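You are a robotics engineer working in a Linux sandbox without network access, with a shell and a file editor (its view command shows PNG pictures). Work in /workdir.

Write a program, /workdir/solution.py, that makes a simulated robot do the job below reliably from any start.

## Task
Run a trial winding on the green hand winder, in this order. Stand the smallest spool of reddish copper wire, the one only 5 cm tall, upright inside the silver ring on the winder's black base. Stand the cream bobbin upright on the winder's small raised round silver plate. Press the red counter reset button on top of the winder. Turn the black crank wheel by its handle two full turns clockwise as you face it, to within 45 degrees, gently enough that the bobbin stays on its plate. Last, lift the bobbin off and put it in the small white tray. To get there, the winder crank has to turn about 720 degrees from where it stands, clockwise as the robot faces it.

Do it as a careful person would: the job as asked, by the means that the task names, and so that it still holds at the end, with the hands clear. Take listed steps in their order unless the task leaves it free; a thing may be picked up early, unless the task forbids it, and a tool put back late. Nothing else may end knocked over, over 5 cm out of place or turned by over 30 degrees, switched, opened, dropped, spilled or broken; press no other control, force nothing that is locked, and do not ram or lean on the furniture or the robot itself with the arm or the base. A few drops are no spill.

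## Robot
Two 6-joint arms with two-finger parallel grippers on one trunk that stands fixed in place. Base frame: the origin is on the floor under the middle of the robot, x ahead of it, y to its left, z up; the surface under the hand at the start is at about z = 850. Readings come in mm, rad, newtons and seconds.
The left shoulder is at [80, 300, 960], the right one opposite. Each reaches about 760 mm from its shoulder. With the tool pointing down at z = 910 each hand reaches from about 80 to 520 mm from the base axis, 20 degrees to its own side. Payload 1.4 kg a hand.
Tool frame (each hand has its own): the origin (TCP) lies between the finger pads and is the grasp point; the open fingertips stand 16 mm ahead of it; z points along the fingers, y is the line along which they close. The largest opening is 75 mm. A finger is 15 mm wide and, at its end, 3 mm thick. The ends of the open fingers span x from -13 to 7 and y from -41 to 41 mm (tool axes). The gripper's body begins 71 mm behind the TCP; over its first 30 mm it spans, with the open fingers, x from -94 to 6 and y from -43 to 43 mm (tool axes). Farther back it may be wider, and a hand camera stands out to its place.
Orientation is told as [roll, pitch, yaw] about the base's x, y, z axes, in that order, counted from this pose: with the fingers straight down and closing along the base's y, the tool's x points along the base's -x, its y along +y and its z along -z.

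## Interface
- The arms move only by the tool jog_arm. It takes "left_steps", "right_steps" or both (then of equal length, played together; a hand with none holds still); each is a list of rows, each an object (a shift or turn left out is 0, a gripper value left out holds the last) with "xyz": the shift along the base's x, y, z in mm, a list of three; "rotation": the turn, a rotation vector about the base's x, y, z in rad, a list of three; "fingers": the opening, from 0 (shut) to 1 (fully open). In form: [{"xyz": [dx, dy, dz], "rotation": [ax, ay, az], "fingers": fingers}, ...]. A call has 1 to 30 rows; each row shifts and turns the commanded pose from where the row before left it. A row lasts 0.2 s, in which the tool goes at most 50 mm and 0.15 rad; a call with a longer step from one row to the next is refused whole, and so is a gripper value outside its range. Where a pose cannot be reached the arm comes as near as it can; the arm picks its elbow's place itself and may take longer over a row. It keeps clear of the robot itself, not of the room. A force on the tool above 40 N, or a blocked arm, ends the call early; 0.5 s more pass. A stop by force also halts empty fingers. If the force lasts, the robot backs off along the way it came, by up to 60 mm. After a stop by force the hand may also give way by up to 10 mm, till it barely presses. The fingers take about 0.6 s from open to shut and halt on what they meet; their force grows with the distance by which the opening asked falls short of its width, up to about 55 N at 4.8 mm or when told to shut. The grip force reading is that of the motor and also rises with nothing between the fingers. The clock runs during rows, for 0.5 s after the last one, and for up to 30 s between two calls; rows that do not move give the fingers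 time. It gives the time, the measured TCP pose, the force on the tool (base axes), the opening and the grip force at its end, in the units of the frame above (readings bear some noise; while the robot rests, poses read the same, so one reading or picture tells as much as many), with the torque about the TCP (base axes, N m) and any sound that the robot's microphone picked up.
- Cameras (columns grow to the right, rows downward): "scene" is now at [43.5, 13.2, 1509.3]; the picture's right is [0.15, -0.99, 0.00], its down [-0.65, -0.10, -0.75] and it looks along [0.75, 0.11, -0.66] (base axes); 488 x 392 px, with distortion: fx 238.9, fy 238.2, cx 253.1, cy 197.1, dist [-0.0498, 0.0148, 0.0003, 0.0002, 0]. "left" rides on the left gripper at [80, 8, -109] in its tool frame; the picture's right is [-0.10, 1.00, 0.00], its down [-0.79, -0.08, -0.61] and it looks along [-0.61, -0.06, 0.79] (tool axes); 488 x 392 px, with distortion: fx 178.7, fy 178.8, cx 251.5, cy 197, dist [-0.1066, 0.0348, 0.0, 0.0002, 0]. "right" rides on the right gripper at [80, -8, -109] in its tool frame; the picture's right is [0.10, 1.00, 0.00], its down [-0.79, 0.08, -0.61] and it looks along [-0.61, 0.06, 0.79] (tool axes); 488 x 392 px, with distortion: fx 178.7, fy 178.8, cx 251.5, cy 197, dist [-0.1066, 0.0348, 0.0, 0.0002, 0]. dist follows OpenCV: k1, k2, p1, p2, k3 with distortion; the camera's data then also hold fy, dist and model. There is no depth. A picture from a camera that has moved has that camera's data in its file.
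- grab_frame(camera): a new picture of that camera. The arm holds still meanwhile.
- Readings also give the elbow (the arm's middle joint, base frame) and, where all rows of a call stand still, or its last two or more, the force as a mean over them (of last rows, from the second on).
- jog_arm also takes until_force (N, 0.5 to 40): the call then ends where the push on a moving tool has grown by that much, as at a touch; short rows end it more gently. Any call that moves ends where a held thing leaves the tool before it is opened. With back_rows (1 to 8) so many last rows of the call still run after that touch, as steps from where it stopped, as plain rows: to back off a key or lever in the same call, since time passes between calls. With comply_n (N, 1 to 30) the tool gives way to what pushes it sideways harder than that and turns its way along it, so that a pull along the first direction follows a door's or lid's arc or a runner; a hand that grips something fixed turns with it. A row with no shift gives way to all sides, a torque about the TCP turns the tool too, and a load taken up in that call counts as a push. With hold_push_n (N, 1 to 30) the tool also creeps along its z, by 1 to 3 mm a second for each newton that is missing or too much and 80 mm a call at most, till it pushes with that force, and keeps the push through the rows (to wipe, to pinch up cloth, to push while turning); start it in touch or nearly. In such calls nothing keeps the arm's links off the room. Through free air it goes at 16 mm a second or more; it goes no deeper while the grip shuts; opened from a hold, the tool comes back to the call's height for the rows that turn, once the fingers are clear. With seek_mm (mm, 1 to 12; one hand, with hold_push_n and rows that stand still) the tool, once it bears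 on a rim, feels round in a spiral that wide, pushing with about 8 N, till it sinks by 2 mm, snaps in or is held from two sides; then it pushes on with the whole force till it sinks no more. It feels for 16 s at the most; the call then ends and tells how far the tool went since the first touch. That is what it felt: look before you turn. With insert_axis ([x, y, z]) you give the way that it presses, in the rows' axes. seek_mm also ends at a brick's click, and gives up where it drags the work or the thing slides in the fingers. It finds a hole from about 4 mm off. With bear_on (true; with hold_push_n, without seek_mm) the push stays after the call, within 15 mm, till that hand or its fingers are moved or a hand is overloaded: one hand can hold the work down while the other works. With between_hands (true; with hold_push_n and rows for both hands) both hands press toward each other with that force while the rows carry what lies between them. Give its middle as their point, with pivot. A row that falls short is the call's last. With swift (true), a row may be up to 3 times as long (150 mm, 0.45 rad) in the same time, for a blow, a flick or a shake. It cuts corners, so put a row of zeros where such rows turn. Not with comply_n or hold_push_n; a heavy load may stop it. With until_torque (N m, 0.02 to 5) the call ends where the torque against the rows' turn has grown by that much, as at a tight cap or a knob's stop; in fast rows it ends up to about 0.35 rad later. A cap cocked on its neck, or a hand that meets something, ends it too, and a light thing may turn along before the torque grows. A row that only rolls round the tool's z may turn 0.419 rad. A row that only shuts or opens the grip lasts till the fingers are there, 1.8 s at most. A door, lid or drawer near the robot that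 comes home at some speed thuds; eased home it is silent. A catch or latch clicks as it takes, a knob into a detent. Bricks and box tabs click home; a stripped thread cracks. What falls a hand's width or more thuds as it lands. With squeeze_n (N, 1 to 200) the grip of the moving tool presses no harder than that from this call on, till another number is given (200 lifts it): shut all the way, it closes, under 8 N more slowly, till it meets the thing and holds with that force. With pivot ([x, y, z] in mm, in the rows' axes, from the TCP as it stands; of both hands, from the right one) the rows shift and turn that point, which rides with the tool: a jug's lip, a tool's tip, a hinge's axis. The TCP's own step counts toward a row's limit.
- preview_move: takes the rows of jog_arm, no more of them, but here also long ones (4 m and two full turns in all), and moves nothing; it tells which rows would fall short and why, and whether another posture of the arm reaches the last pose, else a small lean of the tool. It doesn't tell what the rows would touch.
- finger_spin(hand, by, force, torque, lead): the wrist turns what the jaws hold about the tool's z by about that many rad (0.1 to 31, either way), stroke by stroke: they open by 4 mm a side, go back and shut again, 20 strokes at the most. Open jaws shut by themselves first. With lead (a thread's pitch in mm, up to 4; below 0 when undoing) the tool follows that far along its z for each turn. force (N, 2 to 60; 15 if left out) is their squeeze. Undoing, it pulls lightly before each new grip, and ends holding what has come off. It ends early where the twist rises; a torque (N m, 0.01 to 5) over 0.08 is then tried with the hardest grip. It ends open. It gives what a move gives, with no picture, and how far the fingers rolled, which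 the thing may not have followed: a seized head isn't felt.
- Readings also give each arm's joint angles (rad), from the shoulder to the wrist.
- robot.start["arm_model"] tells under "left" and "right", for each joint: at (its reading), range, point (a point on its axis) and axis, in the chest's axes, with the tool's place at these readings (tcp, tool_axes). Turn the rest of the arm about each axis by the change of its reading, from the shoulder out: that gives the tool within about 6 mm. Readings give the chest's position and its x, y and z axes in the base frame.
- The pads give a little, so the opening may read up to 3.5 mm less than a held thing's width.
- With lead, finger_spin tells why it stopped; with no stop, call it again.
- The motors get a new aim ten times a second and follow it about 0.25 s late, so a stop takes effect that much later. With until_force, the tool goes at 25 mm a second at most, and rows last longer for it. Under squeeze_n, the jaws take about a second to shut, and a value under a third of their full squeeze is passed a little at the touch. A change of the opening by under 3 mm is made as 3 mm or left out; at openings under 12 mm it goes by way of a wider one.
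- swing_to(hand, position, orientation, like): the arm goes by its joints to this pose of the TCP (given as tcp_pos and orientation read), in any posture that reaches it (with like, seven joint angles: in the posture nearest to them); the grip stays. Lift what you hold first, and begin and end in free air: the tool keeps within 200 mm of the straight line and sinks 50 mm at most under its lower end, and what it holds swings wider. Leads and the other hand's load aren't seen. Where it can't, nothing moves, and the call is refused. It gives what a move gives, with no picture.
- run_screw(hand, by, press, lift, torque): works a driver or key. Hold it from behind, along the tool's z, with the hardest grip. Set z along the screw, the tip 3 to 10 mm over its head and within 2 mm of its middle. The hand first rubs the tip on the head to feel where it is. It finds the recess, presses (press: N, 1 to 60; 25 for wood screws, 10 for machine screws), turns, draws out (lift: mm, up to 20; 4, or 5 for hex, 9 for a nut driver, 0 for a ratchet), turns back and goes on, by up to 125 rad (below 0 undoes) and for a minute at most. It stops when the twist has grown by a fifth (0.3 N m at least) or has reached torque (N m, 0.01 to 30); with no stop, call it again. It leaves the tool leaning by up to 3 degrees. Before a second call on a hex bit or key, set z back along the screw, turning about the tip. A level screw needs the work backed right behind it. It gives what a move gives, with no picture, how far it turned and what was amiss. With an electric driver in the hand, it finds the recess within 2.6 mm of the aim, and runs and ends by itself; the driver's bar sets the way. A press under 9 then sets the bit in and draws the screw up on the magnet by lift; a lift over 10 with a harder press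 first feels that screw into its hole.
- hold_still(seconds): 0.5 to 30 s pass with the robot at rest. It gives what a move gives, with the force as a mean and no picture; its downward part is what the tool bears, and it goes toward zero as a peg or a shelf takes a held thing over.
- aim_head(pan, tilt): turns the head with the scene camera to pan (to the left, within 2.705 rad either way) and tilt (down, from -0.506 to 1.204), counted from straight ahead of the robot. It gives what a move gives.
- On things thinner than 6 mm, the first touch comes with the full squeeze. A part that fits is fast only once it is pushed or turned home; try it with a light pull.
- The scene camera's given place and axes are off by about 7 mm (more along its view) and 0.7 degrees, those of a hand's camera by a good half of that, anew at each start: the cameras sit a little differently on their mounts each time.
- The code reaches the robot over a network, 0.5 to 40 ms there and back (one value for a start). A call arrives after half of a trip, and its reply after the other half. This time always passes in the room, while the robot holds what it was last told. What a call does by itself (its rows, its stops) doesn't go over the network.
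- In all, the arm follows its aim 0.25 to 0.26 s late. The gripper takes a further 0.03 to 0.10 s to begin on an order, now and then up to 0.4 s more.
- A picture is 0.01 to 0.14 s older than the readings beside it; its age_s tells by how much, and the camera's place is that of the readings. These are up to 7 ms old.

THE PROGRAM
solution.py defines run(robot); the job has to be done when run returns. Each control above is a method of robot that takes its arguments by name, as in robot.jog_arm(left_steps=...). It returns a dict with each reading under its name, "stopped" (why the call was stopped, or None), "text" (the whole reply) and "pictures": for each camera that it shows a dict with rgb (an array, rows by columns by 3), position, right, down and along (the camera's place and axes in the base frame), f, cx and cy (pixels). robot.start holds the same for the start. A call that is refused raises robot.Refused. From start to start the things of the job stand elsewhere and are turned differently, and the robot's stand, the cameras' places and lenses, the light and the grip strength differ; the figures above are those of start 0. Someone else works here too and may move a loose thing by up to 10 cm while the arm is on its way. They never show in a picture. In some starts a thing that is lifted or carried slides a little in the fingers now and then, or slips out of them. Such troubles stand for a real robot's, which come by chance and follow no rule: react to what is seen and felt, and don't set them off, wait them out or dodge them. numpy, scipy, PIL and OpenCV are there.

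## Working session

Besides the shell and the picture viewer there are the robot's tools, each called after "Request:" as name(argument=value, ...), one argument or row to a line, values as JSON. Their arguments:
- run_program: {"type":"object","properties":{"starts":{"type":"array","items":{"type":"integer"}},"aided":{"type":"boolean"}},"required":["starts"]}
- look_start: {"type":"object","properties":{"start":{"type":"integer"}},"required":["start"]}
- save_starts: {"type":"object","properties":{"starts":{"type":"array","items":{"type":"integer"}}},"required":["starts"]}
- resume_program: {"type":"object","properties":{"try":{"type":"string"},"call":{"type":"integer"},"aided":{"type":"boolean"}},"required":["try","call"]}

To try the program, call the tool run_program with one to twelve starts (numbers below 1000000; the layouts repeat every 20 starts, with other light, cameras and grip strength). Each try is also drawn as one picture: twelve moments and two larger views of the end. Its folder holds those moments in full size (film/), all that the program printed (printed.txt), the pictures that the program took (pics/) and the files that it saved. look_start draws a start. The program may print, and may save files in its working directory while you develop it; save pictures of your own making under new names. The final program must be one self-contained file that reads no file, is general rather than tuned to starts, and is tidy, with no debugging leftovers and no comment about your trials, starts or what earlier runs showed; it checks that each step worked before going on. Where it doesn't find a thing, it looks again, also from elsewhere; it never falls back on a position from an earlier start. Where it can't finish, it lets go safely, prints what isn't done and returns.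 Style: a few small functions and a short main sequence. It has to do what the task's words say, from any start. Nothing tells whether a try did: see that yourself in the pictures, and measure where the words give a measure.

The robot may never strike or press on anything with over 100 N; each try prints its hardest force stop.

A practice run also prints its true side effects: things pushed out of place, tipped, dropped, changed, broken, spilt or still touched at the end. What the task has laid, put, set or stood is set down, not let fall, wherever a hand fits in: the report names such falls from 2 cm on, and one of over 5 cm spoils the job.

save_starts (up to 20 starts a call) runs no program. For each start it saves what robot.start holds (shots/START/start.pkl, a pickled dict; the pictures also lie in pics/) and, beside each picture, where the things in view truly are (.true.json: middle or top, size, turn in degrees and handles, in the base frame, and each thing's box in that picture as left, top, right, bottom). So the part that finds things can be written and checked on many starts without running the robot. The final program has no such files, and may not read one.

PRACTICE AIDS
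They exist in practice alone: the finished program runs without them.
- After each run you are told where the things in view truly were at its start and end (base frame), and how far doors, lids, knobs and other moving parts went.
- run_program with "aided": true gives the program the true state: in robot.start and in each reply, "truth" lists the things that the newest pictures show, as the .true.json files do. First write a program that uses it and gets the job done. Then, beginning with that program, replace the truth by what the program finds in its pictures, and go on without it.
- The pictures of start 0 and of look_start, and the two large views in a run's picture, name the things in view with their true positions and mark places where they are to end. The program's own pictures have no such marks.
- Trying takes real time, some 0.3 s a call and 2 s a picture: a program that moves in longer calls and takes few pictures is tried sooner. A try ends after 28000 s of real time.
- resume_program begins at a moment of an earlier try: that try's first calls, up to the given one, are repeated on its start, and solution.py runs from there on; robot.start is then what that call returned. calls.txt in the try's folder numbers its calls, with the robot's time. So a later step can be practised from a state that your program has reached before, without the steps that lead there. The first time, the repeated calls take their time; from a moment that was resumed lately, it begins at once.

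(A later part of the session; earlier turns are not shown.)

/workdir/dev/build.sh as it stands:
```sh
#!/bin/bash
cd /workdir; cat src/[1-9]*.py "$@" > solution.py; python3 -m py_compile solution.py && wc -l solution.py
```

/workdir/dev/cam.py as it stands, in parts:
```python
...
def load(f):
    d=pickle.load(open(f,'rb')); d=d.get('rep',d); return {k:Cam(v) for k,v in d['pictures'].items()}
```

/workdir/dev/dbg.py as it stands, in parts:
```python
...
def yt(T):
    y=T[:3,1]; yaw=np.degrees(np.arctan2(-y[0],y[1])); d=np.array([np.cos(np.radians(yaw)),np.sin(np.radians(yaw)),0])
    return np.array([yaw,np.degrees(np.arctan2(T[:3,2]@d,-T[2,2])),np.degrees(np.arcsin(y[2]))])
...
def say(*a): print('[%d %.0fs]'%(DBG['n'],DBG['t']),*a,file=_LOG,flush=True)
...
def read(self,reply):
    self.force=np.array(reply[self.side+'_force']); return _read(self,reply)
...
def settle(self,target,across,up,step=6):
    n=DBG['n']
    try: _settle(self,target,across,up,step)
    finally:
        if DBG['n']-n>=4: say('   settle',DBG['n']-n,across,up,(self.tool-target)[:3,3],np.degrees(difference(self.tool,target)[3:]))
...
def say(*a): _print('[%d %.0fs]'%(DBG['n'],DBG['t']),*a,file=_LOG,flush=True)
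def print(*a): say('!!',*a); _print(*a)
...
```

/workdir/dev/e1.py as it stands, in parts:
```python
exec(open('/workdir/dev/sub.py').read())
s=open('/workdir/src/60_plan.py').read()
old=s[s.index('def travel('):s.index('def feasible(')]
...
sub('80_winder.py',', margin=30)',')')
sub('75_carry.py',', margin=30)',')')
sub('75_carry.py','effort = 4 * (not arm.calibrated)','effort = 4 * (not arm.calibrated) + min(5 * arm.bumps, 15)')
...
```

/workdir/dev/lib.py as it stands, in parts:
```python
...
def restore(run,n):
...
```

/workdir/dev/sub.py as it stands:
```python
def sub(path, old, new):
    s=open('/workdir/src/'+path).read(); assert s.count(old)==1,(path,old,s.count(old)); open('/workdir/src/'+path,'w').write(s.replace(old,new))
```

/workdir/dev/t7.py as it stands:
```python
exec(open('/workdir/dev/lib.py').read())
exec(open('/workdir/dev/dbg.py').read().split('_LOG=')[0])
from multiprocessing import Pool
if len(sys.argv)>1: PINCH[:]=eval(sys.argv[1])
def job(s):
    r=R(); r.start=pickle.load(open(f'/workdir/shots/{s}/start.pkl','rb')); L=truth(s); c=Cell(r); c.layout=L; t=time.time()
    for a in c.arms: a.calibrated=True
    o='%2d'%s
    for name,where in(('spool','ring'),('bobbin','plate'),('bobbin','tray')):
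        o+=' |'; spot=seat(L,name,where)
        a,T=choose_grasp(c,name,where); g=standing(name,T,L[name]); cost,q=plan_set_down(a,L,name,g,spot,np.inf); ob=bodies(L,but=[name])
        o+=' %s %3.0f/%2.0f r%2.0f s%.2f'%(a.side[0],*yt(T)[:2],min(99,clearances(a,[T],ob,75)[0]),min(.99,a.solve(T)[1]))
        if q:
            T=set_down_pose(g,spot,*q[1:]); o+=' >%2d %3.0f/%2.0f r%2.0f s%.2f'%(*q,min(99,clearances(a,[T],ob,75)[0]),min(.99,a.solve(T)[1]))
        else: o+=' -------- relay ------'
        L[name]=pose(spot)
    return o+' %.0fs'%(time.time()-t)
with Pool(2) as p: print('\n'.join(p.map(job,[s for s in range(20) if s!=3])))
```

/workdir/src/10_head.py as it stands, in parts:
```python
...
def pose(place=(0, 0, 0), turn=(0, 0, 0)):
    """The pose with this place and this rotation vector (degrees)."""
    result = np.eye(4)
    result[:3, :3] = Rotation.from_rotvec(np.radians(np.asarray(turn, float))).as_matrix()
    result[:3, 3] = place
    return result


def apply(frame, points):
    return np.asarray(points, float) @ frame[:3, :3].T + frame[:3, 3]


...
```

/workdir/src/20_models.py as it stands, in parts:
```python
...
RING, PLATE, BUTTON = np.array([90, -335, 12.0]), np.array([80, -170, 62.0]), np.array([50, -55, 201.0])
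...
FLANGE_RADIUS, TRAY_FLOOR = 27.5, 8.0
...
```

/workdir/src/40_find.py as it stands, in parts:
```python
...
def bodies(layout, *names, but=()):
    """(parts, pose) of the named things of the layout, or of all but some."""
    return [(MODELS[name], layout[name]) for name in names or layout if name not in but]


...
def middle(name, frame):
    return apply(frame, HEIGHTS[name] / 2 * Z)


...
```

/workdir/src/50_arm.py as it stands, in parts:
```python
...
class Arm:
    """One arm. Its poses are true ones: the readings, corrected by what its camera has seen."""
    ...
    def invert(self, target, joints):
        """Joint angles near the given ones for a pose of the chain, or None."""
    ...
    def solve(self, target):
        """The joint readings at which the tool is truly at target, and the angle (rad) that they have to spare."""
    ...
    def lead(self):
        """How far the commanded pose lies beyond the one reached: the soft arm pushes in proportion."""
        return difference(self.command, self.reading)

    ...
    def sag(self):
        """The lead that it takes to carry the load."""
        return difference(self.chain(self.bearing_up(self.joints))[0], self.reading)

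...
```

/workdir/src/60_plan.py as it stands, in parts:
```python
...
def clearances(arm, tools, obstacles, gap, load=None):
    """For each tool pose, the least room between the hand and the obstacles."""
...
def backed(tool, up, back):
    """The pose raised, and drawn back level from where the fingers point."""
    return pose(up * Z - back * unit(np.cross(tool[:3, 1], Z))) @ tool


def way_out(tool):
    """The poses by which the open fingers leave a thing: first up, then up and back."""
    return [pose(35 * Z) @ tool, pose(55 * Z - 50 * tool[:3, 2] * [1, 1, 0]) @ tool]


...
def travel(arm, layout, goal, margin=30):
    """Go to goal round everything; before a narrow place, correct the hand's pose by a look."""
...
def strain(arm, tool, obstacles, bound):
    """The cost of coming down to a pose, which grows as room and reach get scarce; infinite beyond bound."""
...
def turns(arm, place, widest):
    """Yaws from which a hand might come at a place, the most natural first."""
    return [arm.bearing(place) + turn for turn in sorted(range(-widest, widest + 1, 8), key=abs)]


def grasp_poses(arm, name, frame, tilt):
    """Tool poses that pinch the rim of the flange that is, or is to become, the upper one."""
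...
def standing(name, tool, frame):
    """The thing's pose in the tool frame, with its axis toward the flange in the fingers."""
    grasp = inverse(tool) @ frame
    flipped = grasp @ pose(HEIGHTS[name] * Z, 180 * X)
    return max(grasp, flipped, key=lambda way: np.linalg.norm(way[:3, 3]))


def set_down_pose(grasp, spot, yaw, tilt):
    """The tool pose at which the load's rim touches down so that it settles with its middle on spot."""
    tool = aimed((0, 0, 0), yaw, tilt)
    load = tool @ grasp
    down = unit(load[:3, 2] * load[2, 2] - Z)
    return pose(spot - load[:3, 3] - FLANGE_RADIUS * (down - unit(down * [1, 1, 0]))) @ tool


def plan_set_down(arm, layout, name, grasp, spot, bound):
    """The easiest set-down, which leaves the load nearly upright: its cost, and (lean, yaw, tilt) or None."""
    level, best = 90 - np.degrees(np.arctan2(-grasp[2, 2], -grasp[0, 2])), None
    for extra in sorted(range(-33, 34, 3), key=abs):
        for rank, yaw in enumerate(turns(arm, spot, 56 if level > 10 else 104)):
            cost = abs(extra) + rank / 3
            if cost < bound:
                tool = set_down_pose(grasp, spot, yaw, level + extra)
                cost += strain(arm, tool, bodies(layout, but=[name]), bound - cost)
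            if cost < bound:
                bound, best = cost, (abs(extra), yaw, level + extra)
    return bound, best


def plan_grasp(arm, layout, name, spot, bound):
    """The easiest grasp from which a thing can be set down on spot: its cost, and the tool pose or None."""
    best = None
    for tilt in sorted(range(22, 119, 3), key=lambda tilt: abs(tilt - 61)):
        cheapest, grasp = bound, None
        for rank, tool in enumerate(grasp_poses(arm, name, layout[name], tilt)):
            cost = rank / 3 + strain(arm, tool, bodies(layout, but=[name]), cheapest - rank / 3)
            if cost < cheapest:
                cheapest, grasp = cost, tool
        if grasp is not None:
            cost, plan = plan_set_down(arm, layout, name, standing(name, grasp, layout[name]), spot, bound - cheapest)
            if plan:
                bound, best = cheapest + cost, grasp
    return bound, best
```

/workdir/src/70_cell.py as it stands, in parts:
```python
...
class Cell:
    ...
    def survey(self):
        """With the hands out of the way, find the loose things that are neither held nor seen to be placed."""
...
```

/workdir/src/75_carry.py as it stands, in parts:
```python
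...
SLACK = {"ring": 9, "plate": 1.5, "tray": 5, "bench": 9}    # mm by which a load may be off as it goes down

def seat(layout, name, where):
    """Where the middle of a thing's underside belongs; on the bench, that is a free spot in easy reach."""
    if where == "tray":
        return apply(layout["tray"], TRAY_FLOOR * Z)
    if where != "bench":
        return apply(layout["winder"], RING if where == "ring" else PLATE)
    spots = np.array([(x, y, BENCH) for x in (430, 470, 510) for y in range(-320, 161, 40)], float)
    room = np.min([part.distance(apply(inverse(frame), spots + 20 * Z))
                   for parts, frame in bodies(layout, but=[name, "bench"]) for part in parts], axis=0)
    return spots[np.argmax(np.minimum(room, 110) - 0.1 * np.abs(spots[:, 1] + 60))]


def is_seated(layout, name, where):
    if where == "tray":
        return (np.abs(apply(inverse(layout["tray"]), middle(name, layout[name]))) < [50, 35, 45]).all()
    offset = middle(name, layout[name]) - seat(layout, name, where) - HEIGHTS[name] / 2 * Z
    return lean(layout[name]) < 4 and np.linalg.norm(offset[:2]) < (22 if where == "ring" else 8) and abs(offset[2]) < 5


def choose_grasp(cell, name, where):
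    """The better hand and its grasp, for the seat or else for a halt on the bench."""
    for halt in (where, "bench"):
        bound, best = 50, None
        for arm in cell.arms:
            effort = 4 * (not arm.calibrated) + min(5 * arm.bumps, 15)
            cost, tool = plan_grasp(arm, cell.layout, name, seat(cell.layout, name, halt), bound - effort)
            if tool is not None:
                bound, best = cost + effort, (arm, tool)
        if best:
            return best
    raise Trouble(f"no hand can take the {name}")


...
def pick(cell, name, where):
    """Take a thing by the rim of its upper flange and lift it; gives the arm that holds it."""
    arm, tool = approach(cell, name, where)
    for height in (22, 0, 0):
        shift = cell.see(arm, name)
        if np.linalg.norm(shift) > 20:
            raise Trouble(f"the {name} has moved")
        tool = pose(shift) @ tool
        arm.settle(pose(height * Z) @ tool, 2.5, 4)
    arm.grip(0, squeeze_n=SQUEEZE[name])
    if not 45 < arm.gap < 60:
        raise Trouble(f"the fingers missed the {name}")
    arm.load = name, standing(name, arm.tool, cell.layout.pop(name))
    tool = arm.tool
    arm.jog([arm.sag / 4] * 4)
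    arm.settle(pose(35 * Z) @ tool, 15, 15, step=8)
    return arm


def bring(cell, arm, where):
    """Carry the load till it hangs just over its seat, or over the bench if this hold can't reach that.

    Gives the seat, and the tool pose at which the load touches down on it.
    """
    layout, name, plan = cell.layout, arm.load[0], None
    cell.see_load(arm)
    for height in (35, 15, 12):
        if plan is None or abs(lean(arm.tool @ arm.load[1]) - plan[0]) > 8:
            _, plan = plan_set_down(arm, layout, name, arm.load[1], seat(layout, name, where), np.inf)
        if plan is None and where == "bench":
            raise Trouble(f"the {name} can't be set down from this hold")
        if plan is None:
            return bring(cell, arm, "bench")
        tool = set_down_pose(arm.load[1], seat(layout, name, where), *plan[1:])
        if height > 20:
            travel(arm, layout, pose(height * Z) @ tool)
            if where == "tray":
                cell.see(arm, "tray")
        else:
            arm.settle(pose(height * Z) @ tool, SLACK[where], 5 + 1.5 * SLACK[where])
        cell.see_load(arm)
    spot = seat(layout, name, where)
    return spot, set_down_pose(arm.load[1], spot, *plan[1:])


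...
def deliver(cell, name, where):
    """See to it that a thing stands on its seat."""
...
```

```bash
cd /workdir; cat > dev/c4.py <<'E'
exec(open('/workdir/dev/lib.py').read())
exec(open('/workdir/dev/dbg.py').read().split('_LOG=')[0])
c=restore('032_start98',231); L=c.layout
print(L['winder'][:3,3],middle('bobbin',L['bobbin']))
for a in c.arms:
    print(a.side,np.degrees(a.bias),a.offset)
    for tilt in range(64,92,3):
        o='%3d'%tilt
        for T in sorted(grasp_poses(a,'bobbin',L['bobbin'],tilt)[:9],key=lambda T:yt(T)[0]):
            ts=[T]+way_out(T); o+=' |%4.0f r%3.0f %5.2f %5.2f'%(yt(T)[0],clearances(a,ts,bodies(L,but=['bobbin']),75).min(),max(-1,a.solve(ts[0])[1]),max(-1,a.solve(ts[1])[1]))
        print(o)
c=restore('032_start118',79); L=c.layout; a=c.arms[0]; g=a.load[1]; spot=seat(L,'spool','ring')
print(spot,np.degrees(a.bias),a.offset)
for tilt in range(55,72,3):
    o='%3d'%tilt
    for yaw in range(-30,36,8):
        T=set_down_pose(g,spot,yaw,tilt); ts=[T]+way_out(T); o+=' |%4.0f r%3.0f %5.2f %5.2f'%(yaw,clearances(a,ts,bodies(L,but=['spool']),75).min(),max(-1,a.solve(ts[0])[1]),max(-1,a.solve(ts[1])[1]))
    print(o)
E
python3 dev/c4.py
```

```text
[653.4 149.9 850. ] [736.6 -21.1 933.6]
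right [-0.2 -0.4 -0.3 -2.9  0.2  3.2] [-15.   -5.   -0.1]
 64 | -10 r  5 -1.00 -1.00 |  -2 r 13 -1.00 -1.00 |   6 r 17 -1.00 -1.00 |  14 r 17 -1.00 -1.00 |  22 r 17 -1.00 -1.00 |  30 r 17 -1.00 -1.00 |  38 r 17 -1.00 -1.00 |  46 r 17 -1.00 -1.00 |  54 r 17 -1.00 -1.00
 67 | -10 r  5 -1.00 -1.00 |  -2 r 13 -1.00 -1.00 |   6 r 17 -1.00 -1.00 |  14 r 17 -1.00 -1.00 |  22 r 17 -1.00 -1.00 |  30 r 17 -1.00 -1.00 |  38 r 17 -1.00 -1.00 |  46 r 17 -1.00 -1.00 |  54 r 17 -1.00 -1.00
 70 | -10 r  5 -1.00 -1.00 |  -2 r 13 -1.00 -1.00 |   6 r 18 -1.00 -1.00 |  14 r 18 -1.00 -1.00 |  22 r 18 -1.00 -1.00 |  30 r 18 -1.00 -1.00 |  38 r 18 -1.00 -1.00 |  46 r 18 -1.00 -1.00 |  54 r 15 -1.00 -1.00
 73 | -10 r  5 -1.00 -1.00 |  -2 r 13 -1.00 -1.00 |   6 r 18 -1.00 -1.00 |  14 r 18 -1.00 -1.00 |  22 r 18 -1.00 -1.00 |  30 r 18 -1.00 -1.00 |  38 r 18 -1.00 -1.00 |  46 r 18 -1.00 -1.00 |  54 r  8 -1.00 -1.00
 76 | -10 r  4 -1.00 -1.00 |  -2 r 13 -1.00 -1.00 |   6 r 15 -1.00 -1.00 |  14 r 14 -0.07 -1.00 |  22 r 14  0.01 -1.00 |  30 r 14 -0.07 -1.00 |  38 r 13 -1.00 -1.00 |  46 r 13 -1.00 -1.00 |  54 r  8 -1.00 -1.00
 79 | -10 r  4 -1.00 -1.00 |  -2 r 13 -1.00 -1.00 |   6 r 11 -0.03 -1.00 |  14 r  7  0.14 -0.07 |  22 r  7  0.18  0.02 |  30 r  7  0.14 -0.07 |  38 r  7 -0.03 -1.00 |  46 r  7 -1.00 -1.00 |  54 r  7 -1.00 -1.00
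 82 | -10 r  4 -1.00 -1.00 |  -2 r 10 -1.00 -1.00 |   6 r  8  0.14 -0.03 |  14 r  3  0.25  0.14 |  22 r  0  0.29  0.18 |  30 r  0  0.25  0.14 |  38 r  0  0.14 -0.04 |  46 r  0 -1.00 -1.00 |  54 r  0 -1.00 -1.00
 85 | -10 r  4 -1.00 -1.00 |  -2 r  6  0.00 -1.00 |   6 r  4  0.23  0.14 |  14 r -0  0.33  0.25 |  22 r -6  0.36  0.28 |  30 r -6  0.33  0.25 |  38 r -6  0.23  0.13 |  46 r -6 -0.01 -1.00 |  54 r -6 -1.00 -1.00
 88 | -10 r  0 -1.00 -1.00 |  -2 r  0  0.11 -0.01 |   6 r -0  0.30  0.23 |  14 r -5  0.38  0.33 |  22 r-11  0.41  0.36 |  30 r-12  0.38  0.33 |  38 r-12  0.30  0.23 |  46 r-12  0.11 -0.02 |  54 r-12 -1.00 -1.00
 91 | -10 r -6 -1.00 -1.00 |  -2 r -6  0.18  0.10 |   6 r -6  0.34  0.29 |  14 r -9  0.42  0.38 |  22 r-15  0.45  0.41 |  30 r-18  0.42  0.38 |  38 r-18  0.34  0.29 |  46 r-18  0.17  0.10 |  54 r-18 -1.00 -1.00
left [ 0.3  0.   0.   0.8  1.5 -7.1] [ 1.6 -5.7  0.6]
 64 | -57 r-34 -1.00 -1.00 | -49 r-30 -1.00 -1.00 | -41 r-30 -1.00 -1.00 | -33 r-26 -1.00 -1.00 | -25 r-18 -1.00 -1.00 | -17 r -8 -1.00 -1.00 |  -9 r  5 -1.00 -1.00 |  -1 r 14 -1.00 -1.00 |   7 r 17 -1.00 -1.00
 67 | -57 r-35 -1.00 -1.00 | -49 r-32 -1.00 -1.00 | -41 r-32 -1.00 -1.00 | -33 r-28 -1.00 -1.00 | -25 r-19 -1.00 -1.00 | -17 r -7 -1.00 -1.00 |  -9 r  5 -1.00 -1.00 |  -1 r 14 -1.00 -1.00 |   7 r 17 -1.00 -1.00
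 70 | -57 r-36 -1.00 -1.00 | -49 r-35 -1.00 -1.00 | -41 r-34 -1.00 -1.00 | -33 r-31 -1.00 -1.00 | -25 r-19 -1.00 -1.00 | -17 r -6 -1.00 -1.00 |  -9 r  5 -1.00 -1.00 |  -1 r 14 -1.00 -1.00 |   7 r 18 -1.00 -1.00
 73 | -57 r-43 -1.00 -1.00 | -49 r-38 -1.00 -1.00 | -41 r-35 -1.00 -1.00 | -33 r-31 -1.00 -1.00 | -25 r-19 -1.00 -1.00 | -17 r -5 -1.00 -1.00 |  -9 r  5 -1.00 -1.00 |  -1 r 14 -1.00 -1.00 |   7 r 18 -1.00 -1.00
 76 | -57 r-49 -1.00 -1.00 | -49 r-40 -1.00 -1.00 | -41 r-38 -1.00 -1.00 | -33 r-30  0.03 -1.00 | -25 r-20  0.09 -1.00 | -17 r -5  0.04 -1.00 |  -9 r  5 -1.00 -1.00 |  -1 r 14 -1.00 -1.00 |   7 r 17 -1.00 -1.00
 79 | -57 r-52 -1.00 -1.00 | -49 r-42 -1.00 -1.00 | -41 r-42  0.04 -1.00 | -33 r-29  0.19  0.03 | -25 r-20  0.23  0.09 | -17 r -4  0.19  0.04 |  -9 r  5  0.06 -1.00 |  -1 r 13 -1.00 -1.00 |   7 r 13 -1.00 -1.00
 82 | -57 r-51 -1.00 -1.00 | -49 r-45 -1.00 -1.00 | -41 r-44  0.18  0.04 | -33 r-29  0.29  0.19 | -25 r-20  0.32  0.23 | -17 r -4  0.29  0.19 |  -9 r  5  0.19  0.06 |  -1 r 10 -0.09 -1.00 |   7 r 10 -1.00 -1.00
 85 | -57 r-49 -1.00 -1.00 | -49 r-49  0.06 -1.00 | -41 r-44  0.27  0.18 | -33 r-29  0.36  0.29 | -25 r-20  0.39  0.32 | -17 r -4  0.36  0.29 |  -9 r  3  0.28  0.19 |  -1 r  6  0.09 -0.10 |   7 r  6 -1.00 -1.00
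 88 | -57 r-53 -1.00 -1.00 | -49 r-52  0.15  0.05 | -41 r-44  0.32  0.26 | -33 r-29  0.41  0.36 | -25 r-20  0.44  0.38 | -17 r -5  0.41  0.36 |  -9 r -1  0.33  0.27 |  -1 r  0  0.17  0.08 |   7 r  0 -1.00 -1.00
 91 | -57 r-56 -1.00 -1.00 | -49 r-56  0.21  0.14 | -41 r-44  0.37  0.32 | -33 r-29  0.45  0.41 | -25 r-20  0.47  0.43 | -17 r-10  0.45  0.41 |  -9 r -6  0.37  0.33 |  -1 r -6  0.22  0.16 |   7 r -6 -1.00 -1.00
[ 729.3 -185.6  862. ] [ 0.1 -0.6 -0.3 -2.8  0.3  1.8] [-30.9  -3.9  -0.6]
 55 | -30 r-18 -1.00 -1.00 | -22 r -4 -1.00 -1.00 | -14 r  5 -1.00 -1.00 |  -6 r -4 -1.00 -1.00 |   2 r -7 -1.00 -1.00 |  10 r -7 -1.00 -1.00 |  18 r -7 -1.00 -1.00 |  26 r -7 -1.00 -1.00 |  34 r  1 -1.00 -1.00
 58 | -30 r-17 -1.00 -1.00 | -22 r -7 -1.00 -1.00 | -14 r  3 -1.00 -1.00 |  -6 r -6 -1.00 -1.00 |   2 r-12 -0.01 -1.00 |  10 r-13  0.04 -1.00 |  18 r-13 -0.05 -1.00 |  26 r-13 -1.00 -1.00 |  34 r  2 -1.00 -1.00
 61 | -30 r-16 -1.00 -1.00 | -22 r -8 -1.00 -1.00 | -14 r  2 -0.14 -1.00 |  -6 r -7  0.17 -0.07 |   2 r-14  0.27  0.11 |  10 r-18  0.29  0.14 |  18 r-19  0.25  0.09 |  26 r-17  0.13 -1.00 |  34 r  2 -1.00 -1.00
 64 | -30 r-17 -1.00 -1.00 | -22 r -9 -1.00 -1.00 | -14 r  1  0.21  0.03 |  -6 r -8  0.36  0.24 |   2 r-15  0.43  0.33 |  10 r-19  0.45  0.35 |  18 r-19  0.42  0.32 |  26 r-18  0.33  0.21 |  34 r  1  0.16 -0.09
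 67 | -30 r-16 -1.00 -1.00 | -22 r -9  0.14 -0.10 | -14 r  1  0.37  0.27 |  -6 r -9  0.49  0.41 |   2 r-15  0.56  0.48 |  10 r-19  0.57  0.50 |  18 r-20  0.55  0.47 |  26 r-18  0.47  0.38 |  34 r  2  0.33  0.22
 70 | -30 r-14 -1.00 -1.00 | -22 r -7  0.31  0.20 | -14 r -4  0.49  0.42 |  -6 r -9  0.60  0.54 |   2 r-16  0.66  0.60 |  10 r-19  0.67  0.61 |  18 r-20  0.65  0.59 |  26 r-18  0.58  0.51 |  34 r -4  0.46  0.38
```

```bash
cd /workdir; rm -rf src_bak3; cp -r src src_bak3; python3 - <<'E'
exec(open('/workdir/dev/sub.py').read())
sub('60_plan.py','''def way_out(tool):
    """The poses by which the open fingers leave a thing: first up, then up and back."""
    return [pose(35 * Z) @ tool, pose(55 * Z - 50 * tool[:3, 2] * [1, 1, 0]) @ tool]
''','''def above(tool, height):
    """The pose raised; beyond the first 15 mm it is also drawn back, which saves reach."""
    return backed(tool, height, max(0, height - 15) / 2)


def way_out(tool):
    """The poses by which the open fingers leave a thing: first up, then up and back."""
    return [above(tool, 15), above(tool, 35), pose(55 * Z - 50 * tool[:3, 2] * [1, 1, 0]) @ tool]
''')
sub('60_plan.py','''def plan_set_down(arm, layout, name, grasp, spot, bound):
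    """The easiest set-down, which leaves the load nearly upright: its cost, and (lean, yaw, tilt) or None."""
    level, best = 90 - np.degrees(np.arctan2(-grasp[2, 2], -grasp[0, 2])), None
    for extra in sorted(range(-33, 34, 3), key=abs):
        for rank, yaw in enumerate(turns(arm, spot, 56 if level > 10 else 104)):
            cost = abs(extra) + rank / 3
            if cost < bound:
                tool = set_down_pose(grasp, spot, yaw, level + extra)
                cost += strain(arm, tool, bodies(layout, but=[name]), bound - cost)
            if cost < bound:
                bound, best = cost, (abs(extra), yaw, level + extra)
    return bound, best


def plan_grasp(arm, layout, name, spot, bound):
    """The easiest grasp from which a thing can be set down on spot: its cost, and the tool pose or None."""
''','''def plan_set_down(arm, layout, name, grasp, spots, bound):
    """The easiest set-down, best upright and on the first spot: its cost, and (lean, spot, yaw, tilt) or None."""
    level, best = 90 - np.degrees(np.arctan2(-grasp[2, 2], -grasp[0, 2])), None
    for spot, extra in itertools.product(range(len(spots)), sorted(range(-33, 34, 3), key=abs)):
        for rank, yaw in enumerate(turns(arm, spots[spot], 56 if level > 10 else 104)):
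            cost = abs(extra) + rank / 3 + 6 * bool(spot)
            if cost < bound:
                tool = set_down_pose(grasp, spots[spot], yaw, level + extra)
                cost += strain(arm, tool, bodies(layout, but=[name]), bound - cost)
            if cost < bound:
                bound, best = cost, (abs(extra), spot, yaw, level + extra)
    return bound, best


def plan_grasp(arm, layout, name, spots, bound):
    """The easiest grasp from which a thing can be set down on one of the spots: its cost, and the pose or None."""
''')
sub('60_plan.py','''            cost, plan = plan_set_down(arm, layout, name, standing(name, grasp, layout[name]), spot, bound - cheapest)
''','''            cost, plan = plan_set_down(arm, layout, name, standing(name, grasp, layout[name]), spots, bound - cheapest)
''')
sub('75_carry.py','''def seat(layout, name, where):
    """Where the middle of a thing's underside belongs; on the bench, that is a free spot in easy reach."""
    if where == "tray":
        return apply(layout["tray"], TRAY_FLOOR * Z)
    if where != "bench":
        return apply(layout["winder"], RING if where == "ring" else PLATE)
''','''def seats(layout, name, where):
    """Spots for the middle of a thing's underside, the best first; on the bench, a free one in easy reach."""
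    if where == "tray":
        return apply(layout["tray"], [TRAY_FLOOR * Z])
    if where == "plate":
        return apply(layout["winder"], [PLATE])
    if where == "ring":
        return apply(layout["winder"], RING + [(0, 0, 0), (-10, 0, 0), (-5, 11, 0), (-5, -11, 0)])
''')
sub('75_carry.py','''    return spots[np.argmax(np.minimum(room, 110) - 0.1 * np.abs(spots[:, 1] + 60))]''','''    return spots[[np.argmax(np.minimum(room, 110) - 0.1 * np.abs(spots[:, 1] + 60))]]''')
sub('75_carry.py','''middle(name, layout[name]) - seat(layout, name, where) - ''','''middle(name, layout[name]) - seats(layout, name, where)[0] - ''')
sub('75_carry.py','''    """The better hand and its grasp, for the seat or else for a halt on the bench."""
    for halt in (where, "bench"):
        bound, best = 50, None
        for arm in cell.arms:
            effort = 4 * (not arm.calibrated) + min(5 * arm.bumps, 15)
            cost, tool = plan_grasp(arm, cell.layout, name, seat(cell.layout, name, halt), bound - effort)
''','''    """The better hand and its grasp, for the seat or else for a halt on the bench; easy ones come first."""
    goals = [where] if is_seated(cell.layout, name, "bench") else [where, "bench"]
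    for bound, goal in itertools.product((50, 150), goals):
        best = None
        for arm in cell.arms:
            effort = 4 * (not arm.calibrated) + min(5 * arm.bumps, 15)
            cost, tool = plan_grasp(arm, cell.layout, name, seats(cell.layout, name, goal), bound - effort)
''')
sub('75_carry.py','''        arm.settle(pose(height * Z) @ tool, 2.5, 4)''','''        arm.settle(above(tool, height), 2.5, 4)''')
sub('75_carry.py','''    arm.settle(pose(35 * Z) @ tool, 15, 15, step=8)''','''    arm.settle(above(tool, 35), 15, 15, step=8)''')
sub('75_carry.py','''            _, plan = plan_set_down(arm, layout, name, arm.load[1], seat(layout, name, where), np.inf)''','''            _, plan = plan_set_down(arm, layout, name, arm.load[1], seats(layout, name, where), np.inf)''')
sub('75_carry.py','''        tool = set_down_pose(arm.load[1], seat(layout, name, where), *plan[1:])
        if height > 20:
            travel(arm, layout, pose(height * Z) @ tool)
''','''        tool = above(set_down_pose(arm.load[1], seats(layout, name, where)[plan[1]], *plan[2:]), height)
        if height > 20:
            travel(arm, layout, tool)
''')
sub('75_carry.py','''            arm.settle(pose(height * Z) @ tool, SLACK[where], 5 + 1.5 * SLACK[where])''','''            arm.settle(tool, SLACK[where], 5 + 1.5 * SLACK[where])''')
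sub('75_carry.py','''    spot = seat(layout, name, where)
    return spot, set_down_pose(arm.load[1], spot, *plan[1:])''','''    spot = seats(layout, name, where)[plan[1]]
    return spot, set_down_pose(arm.load[1], spot, *plan[2:])''')
E
grep -n "seat(" src/*.py
cat > dev/sp.py <<'E'
_jog=Arm.jog
def jog(self,steps,**k):
    r=_jog(self,steps,**k)
    if self.reading[0,3]>680:
        j=self.invert(self.command,self.joints.copy())
        say('      jog',len(steps),'tool',self.tool[:3,3],'lead',self.lead[:3],np.degrees(self.lead[3:]),'sag',self.sag[:3],'el %.2f'%self.joints[2],'cmd',None if j is None else np.degrees(j-self.joints),'F',self.force)
    return r
Arm.jog=jog
_psd=bring
def bring(cell,arm,where):
    r=_psd(cell,arm,where); say('   bring',where,r[0]-seats(cell.layout,arm.load[0],where)[0],r[1][:3,3],yt(r[1])); return r
def work(cell):
    cell.survey(); deliver(cell,'spool','ring')
E
sed -i 's/spot=seat(L,name,where)/spots=seats(L,name,where); spot=spots[0]/; s/plan_set_down(a,L,name,g,spot,np.inf)/plan_set_down(a,L,name,g,spots,np.inf)/; s/T=set_down_pose(g,spot,\*q\[1:\]); o+=. >%2d /T=set_down_pose(g,spots[q[1]],*q[2:]); o+='"'"' >%2d #%d /' dev/t7.py; sed -i 's/    for a in c.arms: a.calibrated=True/    for a in c.arms: a.calibrated=True; a.offset=np.array([float(os.environ.get("OFF",0)),0,0]); a.bias[3]=np.radians(float(os.environ.get("BIAS",0)))/' dev/t7.py; OFF=-20 BIAS=-2.8 python3 dev/t7.py 2>&1 | cut -c1-220; dev/build.sh dev/dbg.py dev/sp.py
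```

```text
 0 | r  50/55 r15 s0.99 > 0 #0  13/55 r10 s0.33 | r   8/55 r13 s0.99 >15 #0  19/70 r24 s0.34 | r  19/73 r19 s0.30 >12 #0  -1/61 r11 s0.32 20s
 1 | r   0/55 r15 s0.59 > 0 #0   1/55 r10 s0.87 | r   1/52 r13 s0.66 > 0 #0  16/52 r16 s0.52 | r  16/61 r17 s0.59 > 3 #0 -20/58 r15 s0.31 5s
 2 | r  52/58 r 7 s0.91 > 0 #0  14/58 r11 s0.29 | l -30/55 r13 s0.96 >24 #0  -6/79 r 9 s0.44 | l  -6/79 r 8 s0.19 >18 #0 -43/61 r10 s0.42 55s
 4 | r   6/55 r15 s0.59 > 0 #0  10/55 r10 s0.79 | r  56/58 r 6 s0.85 > 0 #0  24/58 r17 s0.38 | r  24/67 r18 s0.46 > 6 #0 -23/61 r 9 s0.30 13s
 5 | r  23/58 r 8 s0.99 > 0 #1  14/58 r11 s0.37 | r  19/55 r10 s0.35 >27 #0  26/82 r19 s0.35 | l  -6/82 r 8 s0.28 >21 #0 -45/61 r14 s0.91 34s
 6 | r  10/55 r15 s0.69 > 0 #0  10/55 r10 s0.78 | r  -1/55 r11 s0.99 > 9 #0  24/64 r21 s0.41 | r  24/67 r18 s0.45 > 6 #0  61/61 r 9 s0.30 15s
 7 | r   1/55 r15 s0.47 > 0 #0  15/55 r10 s0.71 | l -39/55 r13 s0.82 >12 #0   0/67 r15 s0.39 | l   0/70 r15 s0.41 > 9 #0 -47/61 r 9 s0.99 20s
 8 | r  32/58 r 8 s0.98 > 0 #0  10/58 r11 s0.42 | r  35/55 r13 s0.91 >21 #0  23/76 r25 s0.38 | r  15/82 r 9 s0.32 >21 #0  -8/61 r14 s0.29 22s
 9 | r   2/58 r 8 s0.34 > 0 #0  10/58 r11 s0.42 | r  28/55 r13 s0.49 >21 #0  23/76 r25 s0.38 | r  15/82 r 9 s0.31 >21 #0  35/61 r 9 s0.85 26s
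10 | r  -3/55 r15 s0.56 > 0 #0  15/55 r10 s0.70 | l -36/55 r13 s0.92 >12 #0   0/67 r15 s0.39 | l   0/70 r15 s0.41 > 9 #0 -35/61 r10 s0.99 18s
11 | r   8/52 r15 s0.88 > 0 #0  10/52 r10 s0.59 | r  24/58 r 6 s0.99 > 0 #0  24/58 r17 s0.39 | r  24/67 r18 s0.46 > 6 #0  -9/61 r 9 s0.31 9s
12 | r  19/55 r15 s0.84 > 0 #0  10/55 r10 s0.77 | r  69/55 r10 s0.99 > 9 #0  24/64 r21 s0.40 | r  24/67 r18 s0.45 > 6 #0  66/61 r 9 s0.36 10s
13 | r  -1/55 r15 s0.51 > 0 #0  27/55 r10 s0.56 | l -36/55 r13 s0.75 > 0 #0   4/55 r11 s0.34 | l  -4/61 r11 s0.39 > 3 #0 -48/58 r 9 s0.99 18s
14 | r -15/55 r15 s0.81 > 0 #0   6/55 r10 s0.84 | r  33/55 r13 s0.81 > 0 #0  20/55 r17 s0.45 | r  20/61 r17 s0.43 > 3 #0 -36/58 r15 s0.36 5s
15 | r  -2/55 r 9 s0.92 > 0 #0   5/55 r10 s0.37 | r  25/55 r13 s0.78 >15 #0  19/70 r24 s0.34 | r  19/73 r19 s0.31 >12 #0 -42/61 r 9 s0.39 25s
16 | r  34/58 r 8 s0.99 > 0 #0  14/58 r11 s0.28 | l  -6/52 r13 s0.88 >24 #0  -6/76 r 9 s0.35 | l  -6/82 r 8 s0.29 >21 #0   2/61 r14 s0.34 43s
17 | r  17/55 r15 s0.34 > 0 #0  15/55 r10 s0.71 | l -28/55 r13 s0.39 >12 #0   0/67 r15 s0.39 | l   0/70 r15 s0.41 > 9 #0 -47/61 r10 s0.51 17s
18 | r -10/55 r14 s0.55 > 0 #1  10/55 r 4 s0.42 | r  20/55 r 8 s0.99 >21 #0  23/76 r25 s0.38 | r  15/82 r 9 s0.31 >21 #0 -48/61 r10 s0.99 57s
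19 | r -16/52 r11 s0.81 > 0 #0  15/52 r10 s0.61 | l -45/58 r 6 s0.55 > 0 #0  -8/58 r10 s0.34 | l   0/70 r15 s0.41 > 9 #0 -98/61 r 9 s0.37 18s
1601 solution.py
```

Request:
run_program(
  starts=[58,118,78],
  aided=true,
)

```text
start 58: the program ran to its end; ended at 137 s after 48 calls; force stops 0; side effects: none; picture: runs/033_start58/film.png
truly, at the start (base frame, mm): copper wire spool middle [508.0, -376.0, 875.0], turned 112.0 degrees; spool stand top [740.0, -185.0, 862.0], turned -90.0 degrees; coil bobbin middle [597.0, -102.0, 872.0], turned -136.0 degrees; winder plate top [730.0, -20.0, 912.0], turned -90.0 degrees; counter reset button middle [700.0, 95.0, 1047.0], slid to -0.0 (shut 0.0, open 4.0); winder crank middle [622.0, 144.0, 945.0], turned to 0.0 degrees (shut 0.0, open 360.0); counting tray middle [523.0, -231.0, 867.0], turned 21.0 degrees; winding card middle [510.0, 460.0, 850.0], its own corners [[400.0, 526.0, 850.0], [410.0, 379.0, 850.0], [620.0, 394.0, 850.0], [610.0, 541.0, 850.0]], 100% lying open; bobbins drawer middle [549.0, -700.0, 708.0], slid to 0.0 (shut 0.0, open 390.0); damp stator middle [550.0, -840.0, 886.0], turned -90.0 degrees; wedges drawer middle [549.0, -700.0, 573.0], slid to 0.0 (shut 0.0, open 390.0)
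truly, at the end (base frame, mm): copper wire spool middle [731.0, -194.0, 887.0], turned 174.0 degrees; spool stand top [740.0, -185.0, 862.0], turned -90.0 degrees; coil bobbin middle [597.0, -102.0, 872.0], turned -136.0 degrees; winder plate top [730.0, -20.0, 912.0], turned -90.0 degrees; winder crank middle [622.0, 144.0, 945.0], turned to 0.0 degrees (shut 0.0, open 360.0); counting tray middle [523.0, -231.0, 867.0], turned 21.0 degrees; winding card middle [510.0, 460.0, 850.0], its own corners [[400.0, 526.0, 850.0], [410.0, 379.0, 850.0], [620.0, 394.0, 850.0], [610.0, 541.0, 850.0]], 100% lying open; damp stator middle [550.0, -840.0, 886.0], turned -90.0 degrees; bobbins drawer middle [549.0, -700.0, 708.0], slid to 0.0 (shut 0.0, open 390.0)
truly, parts that move: counter reset button slides from 0 (shut) to 4 (open) mm: -0 at the start, -0 to -0 on the way, -0 at the end; winder crank turns from 0 (shut) to 360 (open) degrees: 0 at the start, 0 to 0 on the way, 0 at the end; bobbins drawer slides from 0 (shut) to 390 (open) mm: 0 at the start, 0 to 0 on the way, 0 at the end; wedges drawer slides from 0 (shut) to 390 (open) mm: 0 at the start, 0 to 0 on the way, 0 at the end; winding spindle turns from 0 (shut) to 360 (open) degrees: 0 at the start, 0 to 0 on the way, 0 at the end

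start 118: the program ran to its end; ended at 120 s after 50 calls; force stops 0; side effects: none; picture: runs/033_start118/film.png
truly, at the start (base frame, mm): copper wire spool middle [508.0, -376.0, 875.0], turned 112.0 degrees; spool stand top [740.0, -185.0, 862.0], turned -90.0 degrees; coil bobbin middle [597.0, -102.0, 872.0], turned -136.0 degrees; winder plate top [730.0, -20.0, 912.0], turned -90.0 degrees; counter reset button middle [700.0, 95.0, 1047.0], slid to -0.0 (shut 0.0, open 4.0); winder crank middle [622.0, 144.0, 945.0], turned to 0.0 degrees (shut 0.0, open 360.0); counting tray middle [523.0, -231.0, 867.0], turned 21.0 degrees; winding card middle [510.0, 460.0, 850.0], its own corners [[400.0, 526.0, 850.0], [410.0, 379.0, 850.0], [620.0, 394.0, 850.0], [610.0, 541.0, 850.0]], 100% lying open; bobbins drawer middle [549.0, -700.0, 708.0], slid to 0.0 (shut 0.0, open 390.0); damp stator middle [550.0, -840.0, 886.0], turned -90.0 degrees; wedges drawer middle [549.0, -700.0, 573.0], slid to 0.0 (shut 0.0, open 390.0)
truly, at the end (base frame, mm): copper wire spool middle [734.0, -183.0, 887.0], turned 109.0 degrees; spool stand top [740.0, -185.0, 862.0], turned -90.0 degrees; coil bobbin middle [597.0, -102.0, 872.0], turned -136.0 degrees; winder plate top [730.0, -20.0, 912.0], turned -90.0 degrees; counter reset button middle [700.0, 95.0, 1047.0], slid to -0.0 (shut 0.0, open 4.0); winder crank middle [622.0, 144.0, 945.0], turned to 0.0 degrees (shut 0.0, open 360.0); counting tray middle [522.0, -232.0, 867.0], turned 21.0 degrees; winding card middle [510.0, 460.0, 850.0], its own corners [[400.0, 526.0, 850.0], [410.0, 379.0, 850.0], [620.0, 394.0, 850.0], [610.0, 541.0, 850.0]], 100% lying open; bobbins drawer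 middle [549.0, -700.0, 708.0], slid to 0.0 (shut 0.0, open 390.0)
truly, parts that move: counter reset button slides from 0 (shut) to 4 (open) mm: -0 at the start, -0 to -0 on the way, -0 at the end; winder crank turns from 0 (shut) to 360 (open) degrees: 0 at the start, 0 to 0 on the way, 0 at the end; bobbins drawer slides from 0 (shut) to 390 (open) mm: 0 at the start, 0 to 0 on the way, 0 at the end; wedges drawer slides from 0 (shut) to 390 (open) mm: 0 at the start, 0 to 0 on the way, 0 at the end; winding spindle turns from 0 (shut) to 360 (open) degrees: 0 at the start, 0 to 0 on the way, 0 at the end

start 78: the program ran to its end; ended at 191 s after 64 calls; force stops 0; side effects: none; picture: runs/033_start78/film.png
truly, at the start (base frame, mm): copper wire spool middle [508.0, -376.0, 875.0], turned 112.0 degrees; spool stand top [740.0, -185.0, 862.0], turned -90.0 degrees; coil bobbin middle [597.0, -102.0, 872.0], turned -136.0 degrees; winder plate top [730.0, -20.0, 912.0], turned -90.0 degrees; winder crank middle [622.0, 144.0, 945.0], turned to 0.0 degrees (shut 0.0, open 360.0); counting tray middle [523.0, -231.0, 867.0], turned 21.0 degrees; winding card middle [510.0, 460.0, 850.0], its own corners [[400.0, 526.0, 850.0], [410.0, 379.0, 850.0], [620.0, 394.0, 850.0], [610.0, 541.0, 850.0]], 100% lying open; bobbins drawer middle [549.0, -700.0, 708.0], slid to 0.0 (shut 0.0, open 390.0); damp stator middle [550.0, -840.0, 886.0], turned -90.0 degrees; wedges drawer middle [549.0, -700.0, 573.0], slid to 0.0 (shut 0.0, open 390.0)
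truly, at the end (base frame, mm): copper wire spool middle [730.0, -184.0, 887.0], turned 136.0 degrees; spool stand top [740.0, -185.0, 862.0], turned -90.0 degrees; coil bobbin middle [597.0, -102.0, 872.0], turned -136.0 degrees; winder plate top [730.0, -20.0, 912.0], turned -90.0 degrees; winder crank middle [622.0, 144.0, 945.0], turned to 0.0 degrees (shut 0.0, open 360.0); counting tray middle [522.0, -231.0, 867.0], turned 21.0 degrees; winding card middle [510.0, 460.0, 850.0], its own corners [[400.0, 526.0, 850.0], [410.0, 379.0, 850.0], [620.0, 394.0, 850.0], [610.0, 541.0, 850.0]], 100% lying open; damp stator middle [550.0, -840.0, 886.0], turned -90.0 degrees; bobbins drawer middle [549.0, -700.0, 708.0], slid to 0.0 (shut 0.0, open 390.0)
truly, parts that move: winder crank turns from 0 (shut) to 360 (open) degrees: 0 at the start, 0 to 0 on the way, 0 at the end; bobbins drawer slides from 0 (shut) to 390 (open) mm: 0 at the start, 0 to 0 on the way, 0 at the end; wedges drawer slides from 0 (shut) to 390 (open) mm: 0 at the start, 0 to 0 on the way, 0 at the end; winding spindle turns from 0 (shut) to 360 (open) degrees: 0 at the start, 0 to 0 on the way, 0 at the end; counter reset button slides from 0 (shut) to 4 (open) mm: -0 at the start, -0 to -0 on the way, -0 at the end
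Trouble: the spool is not where it was
```

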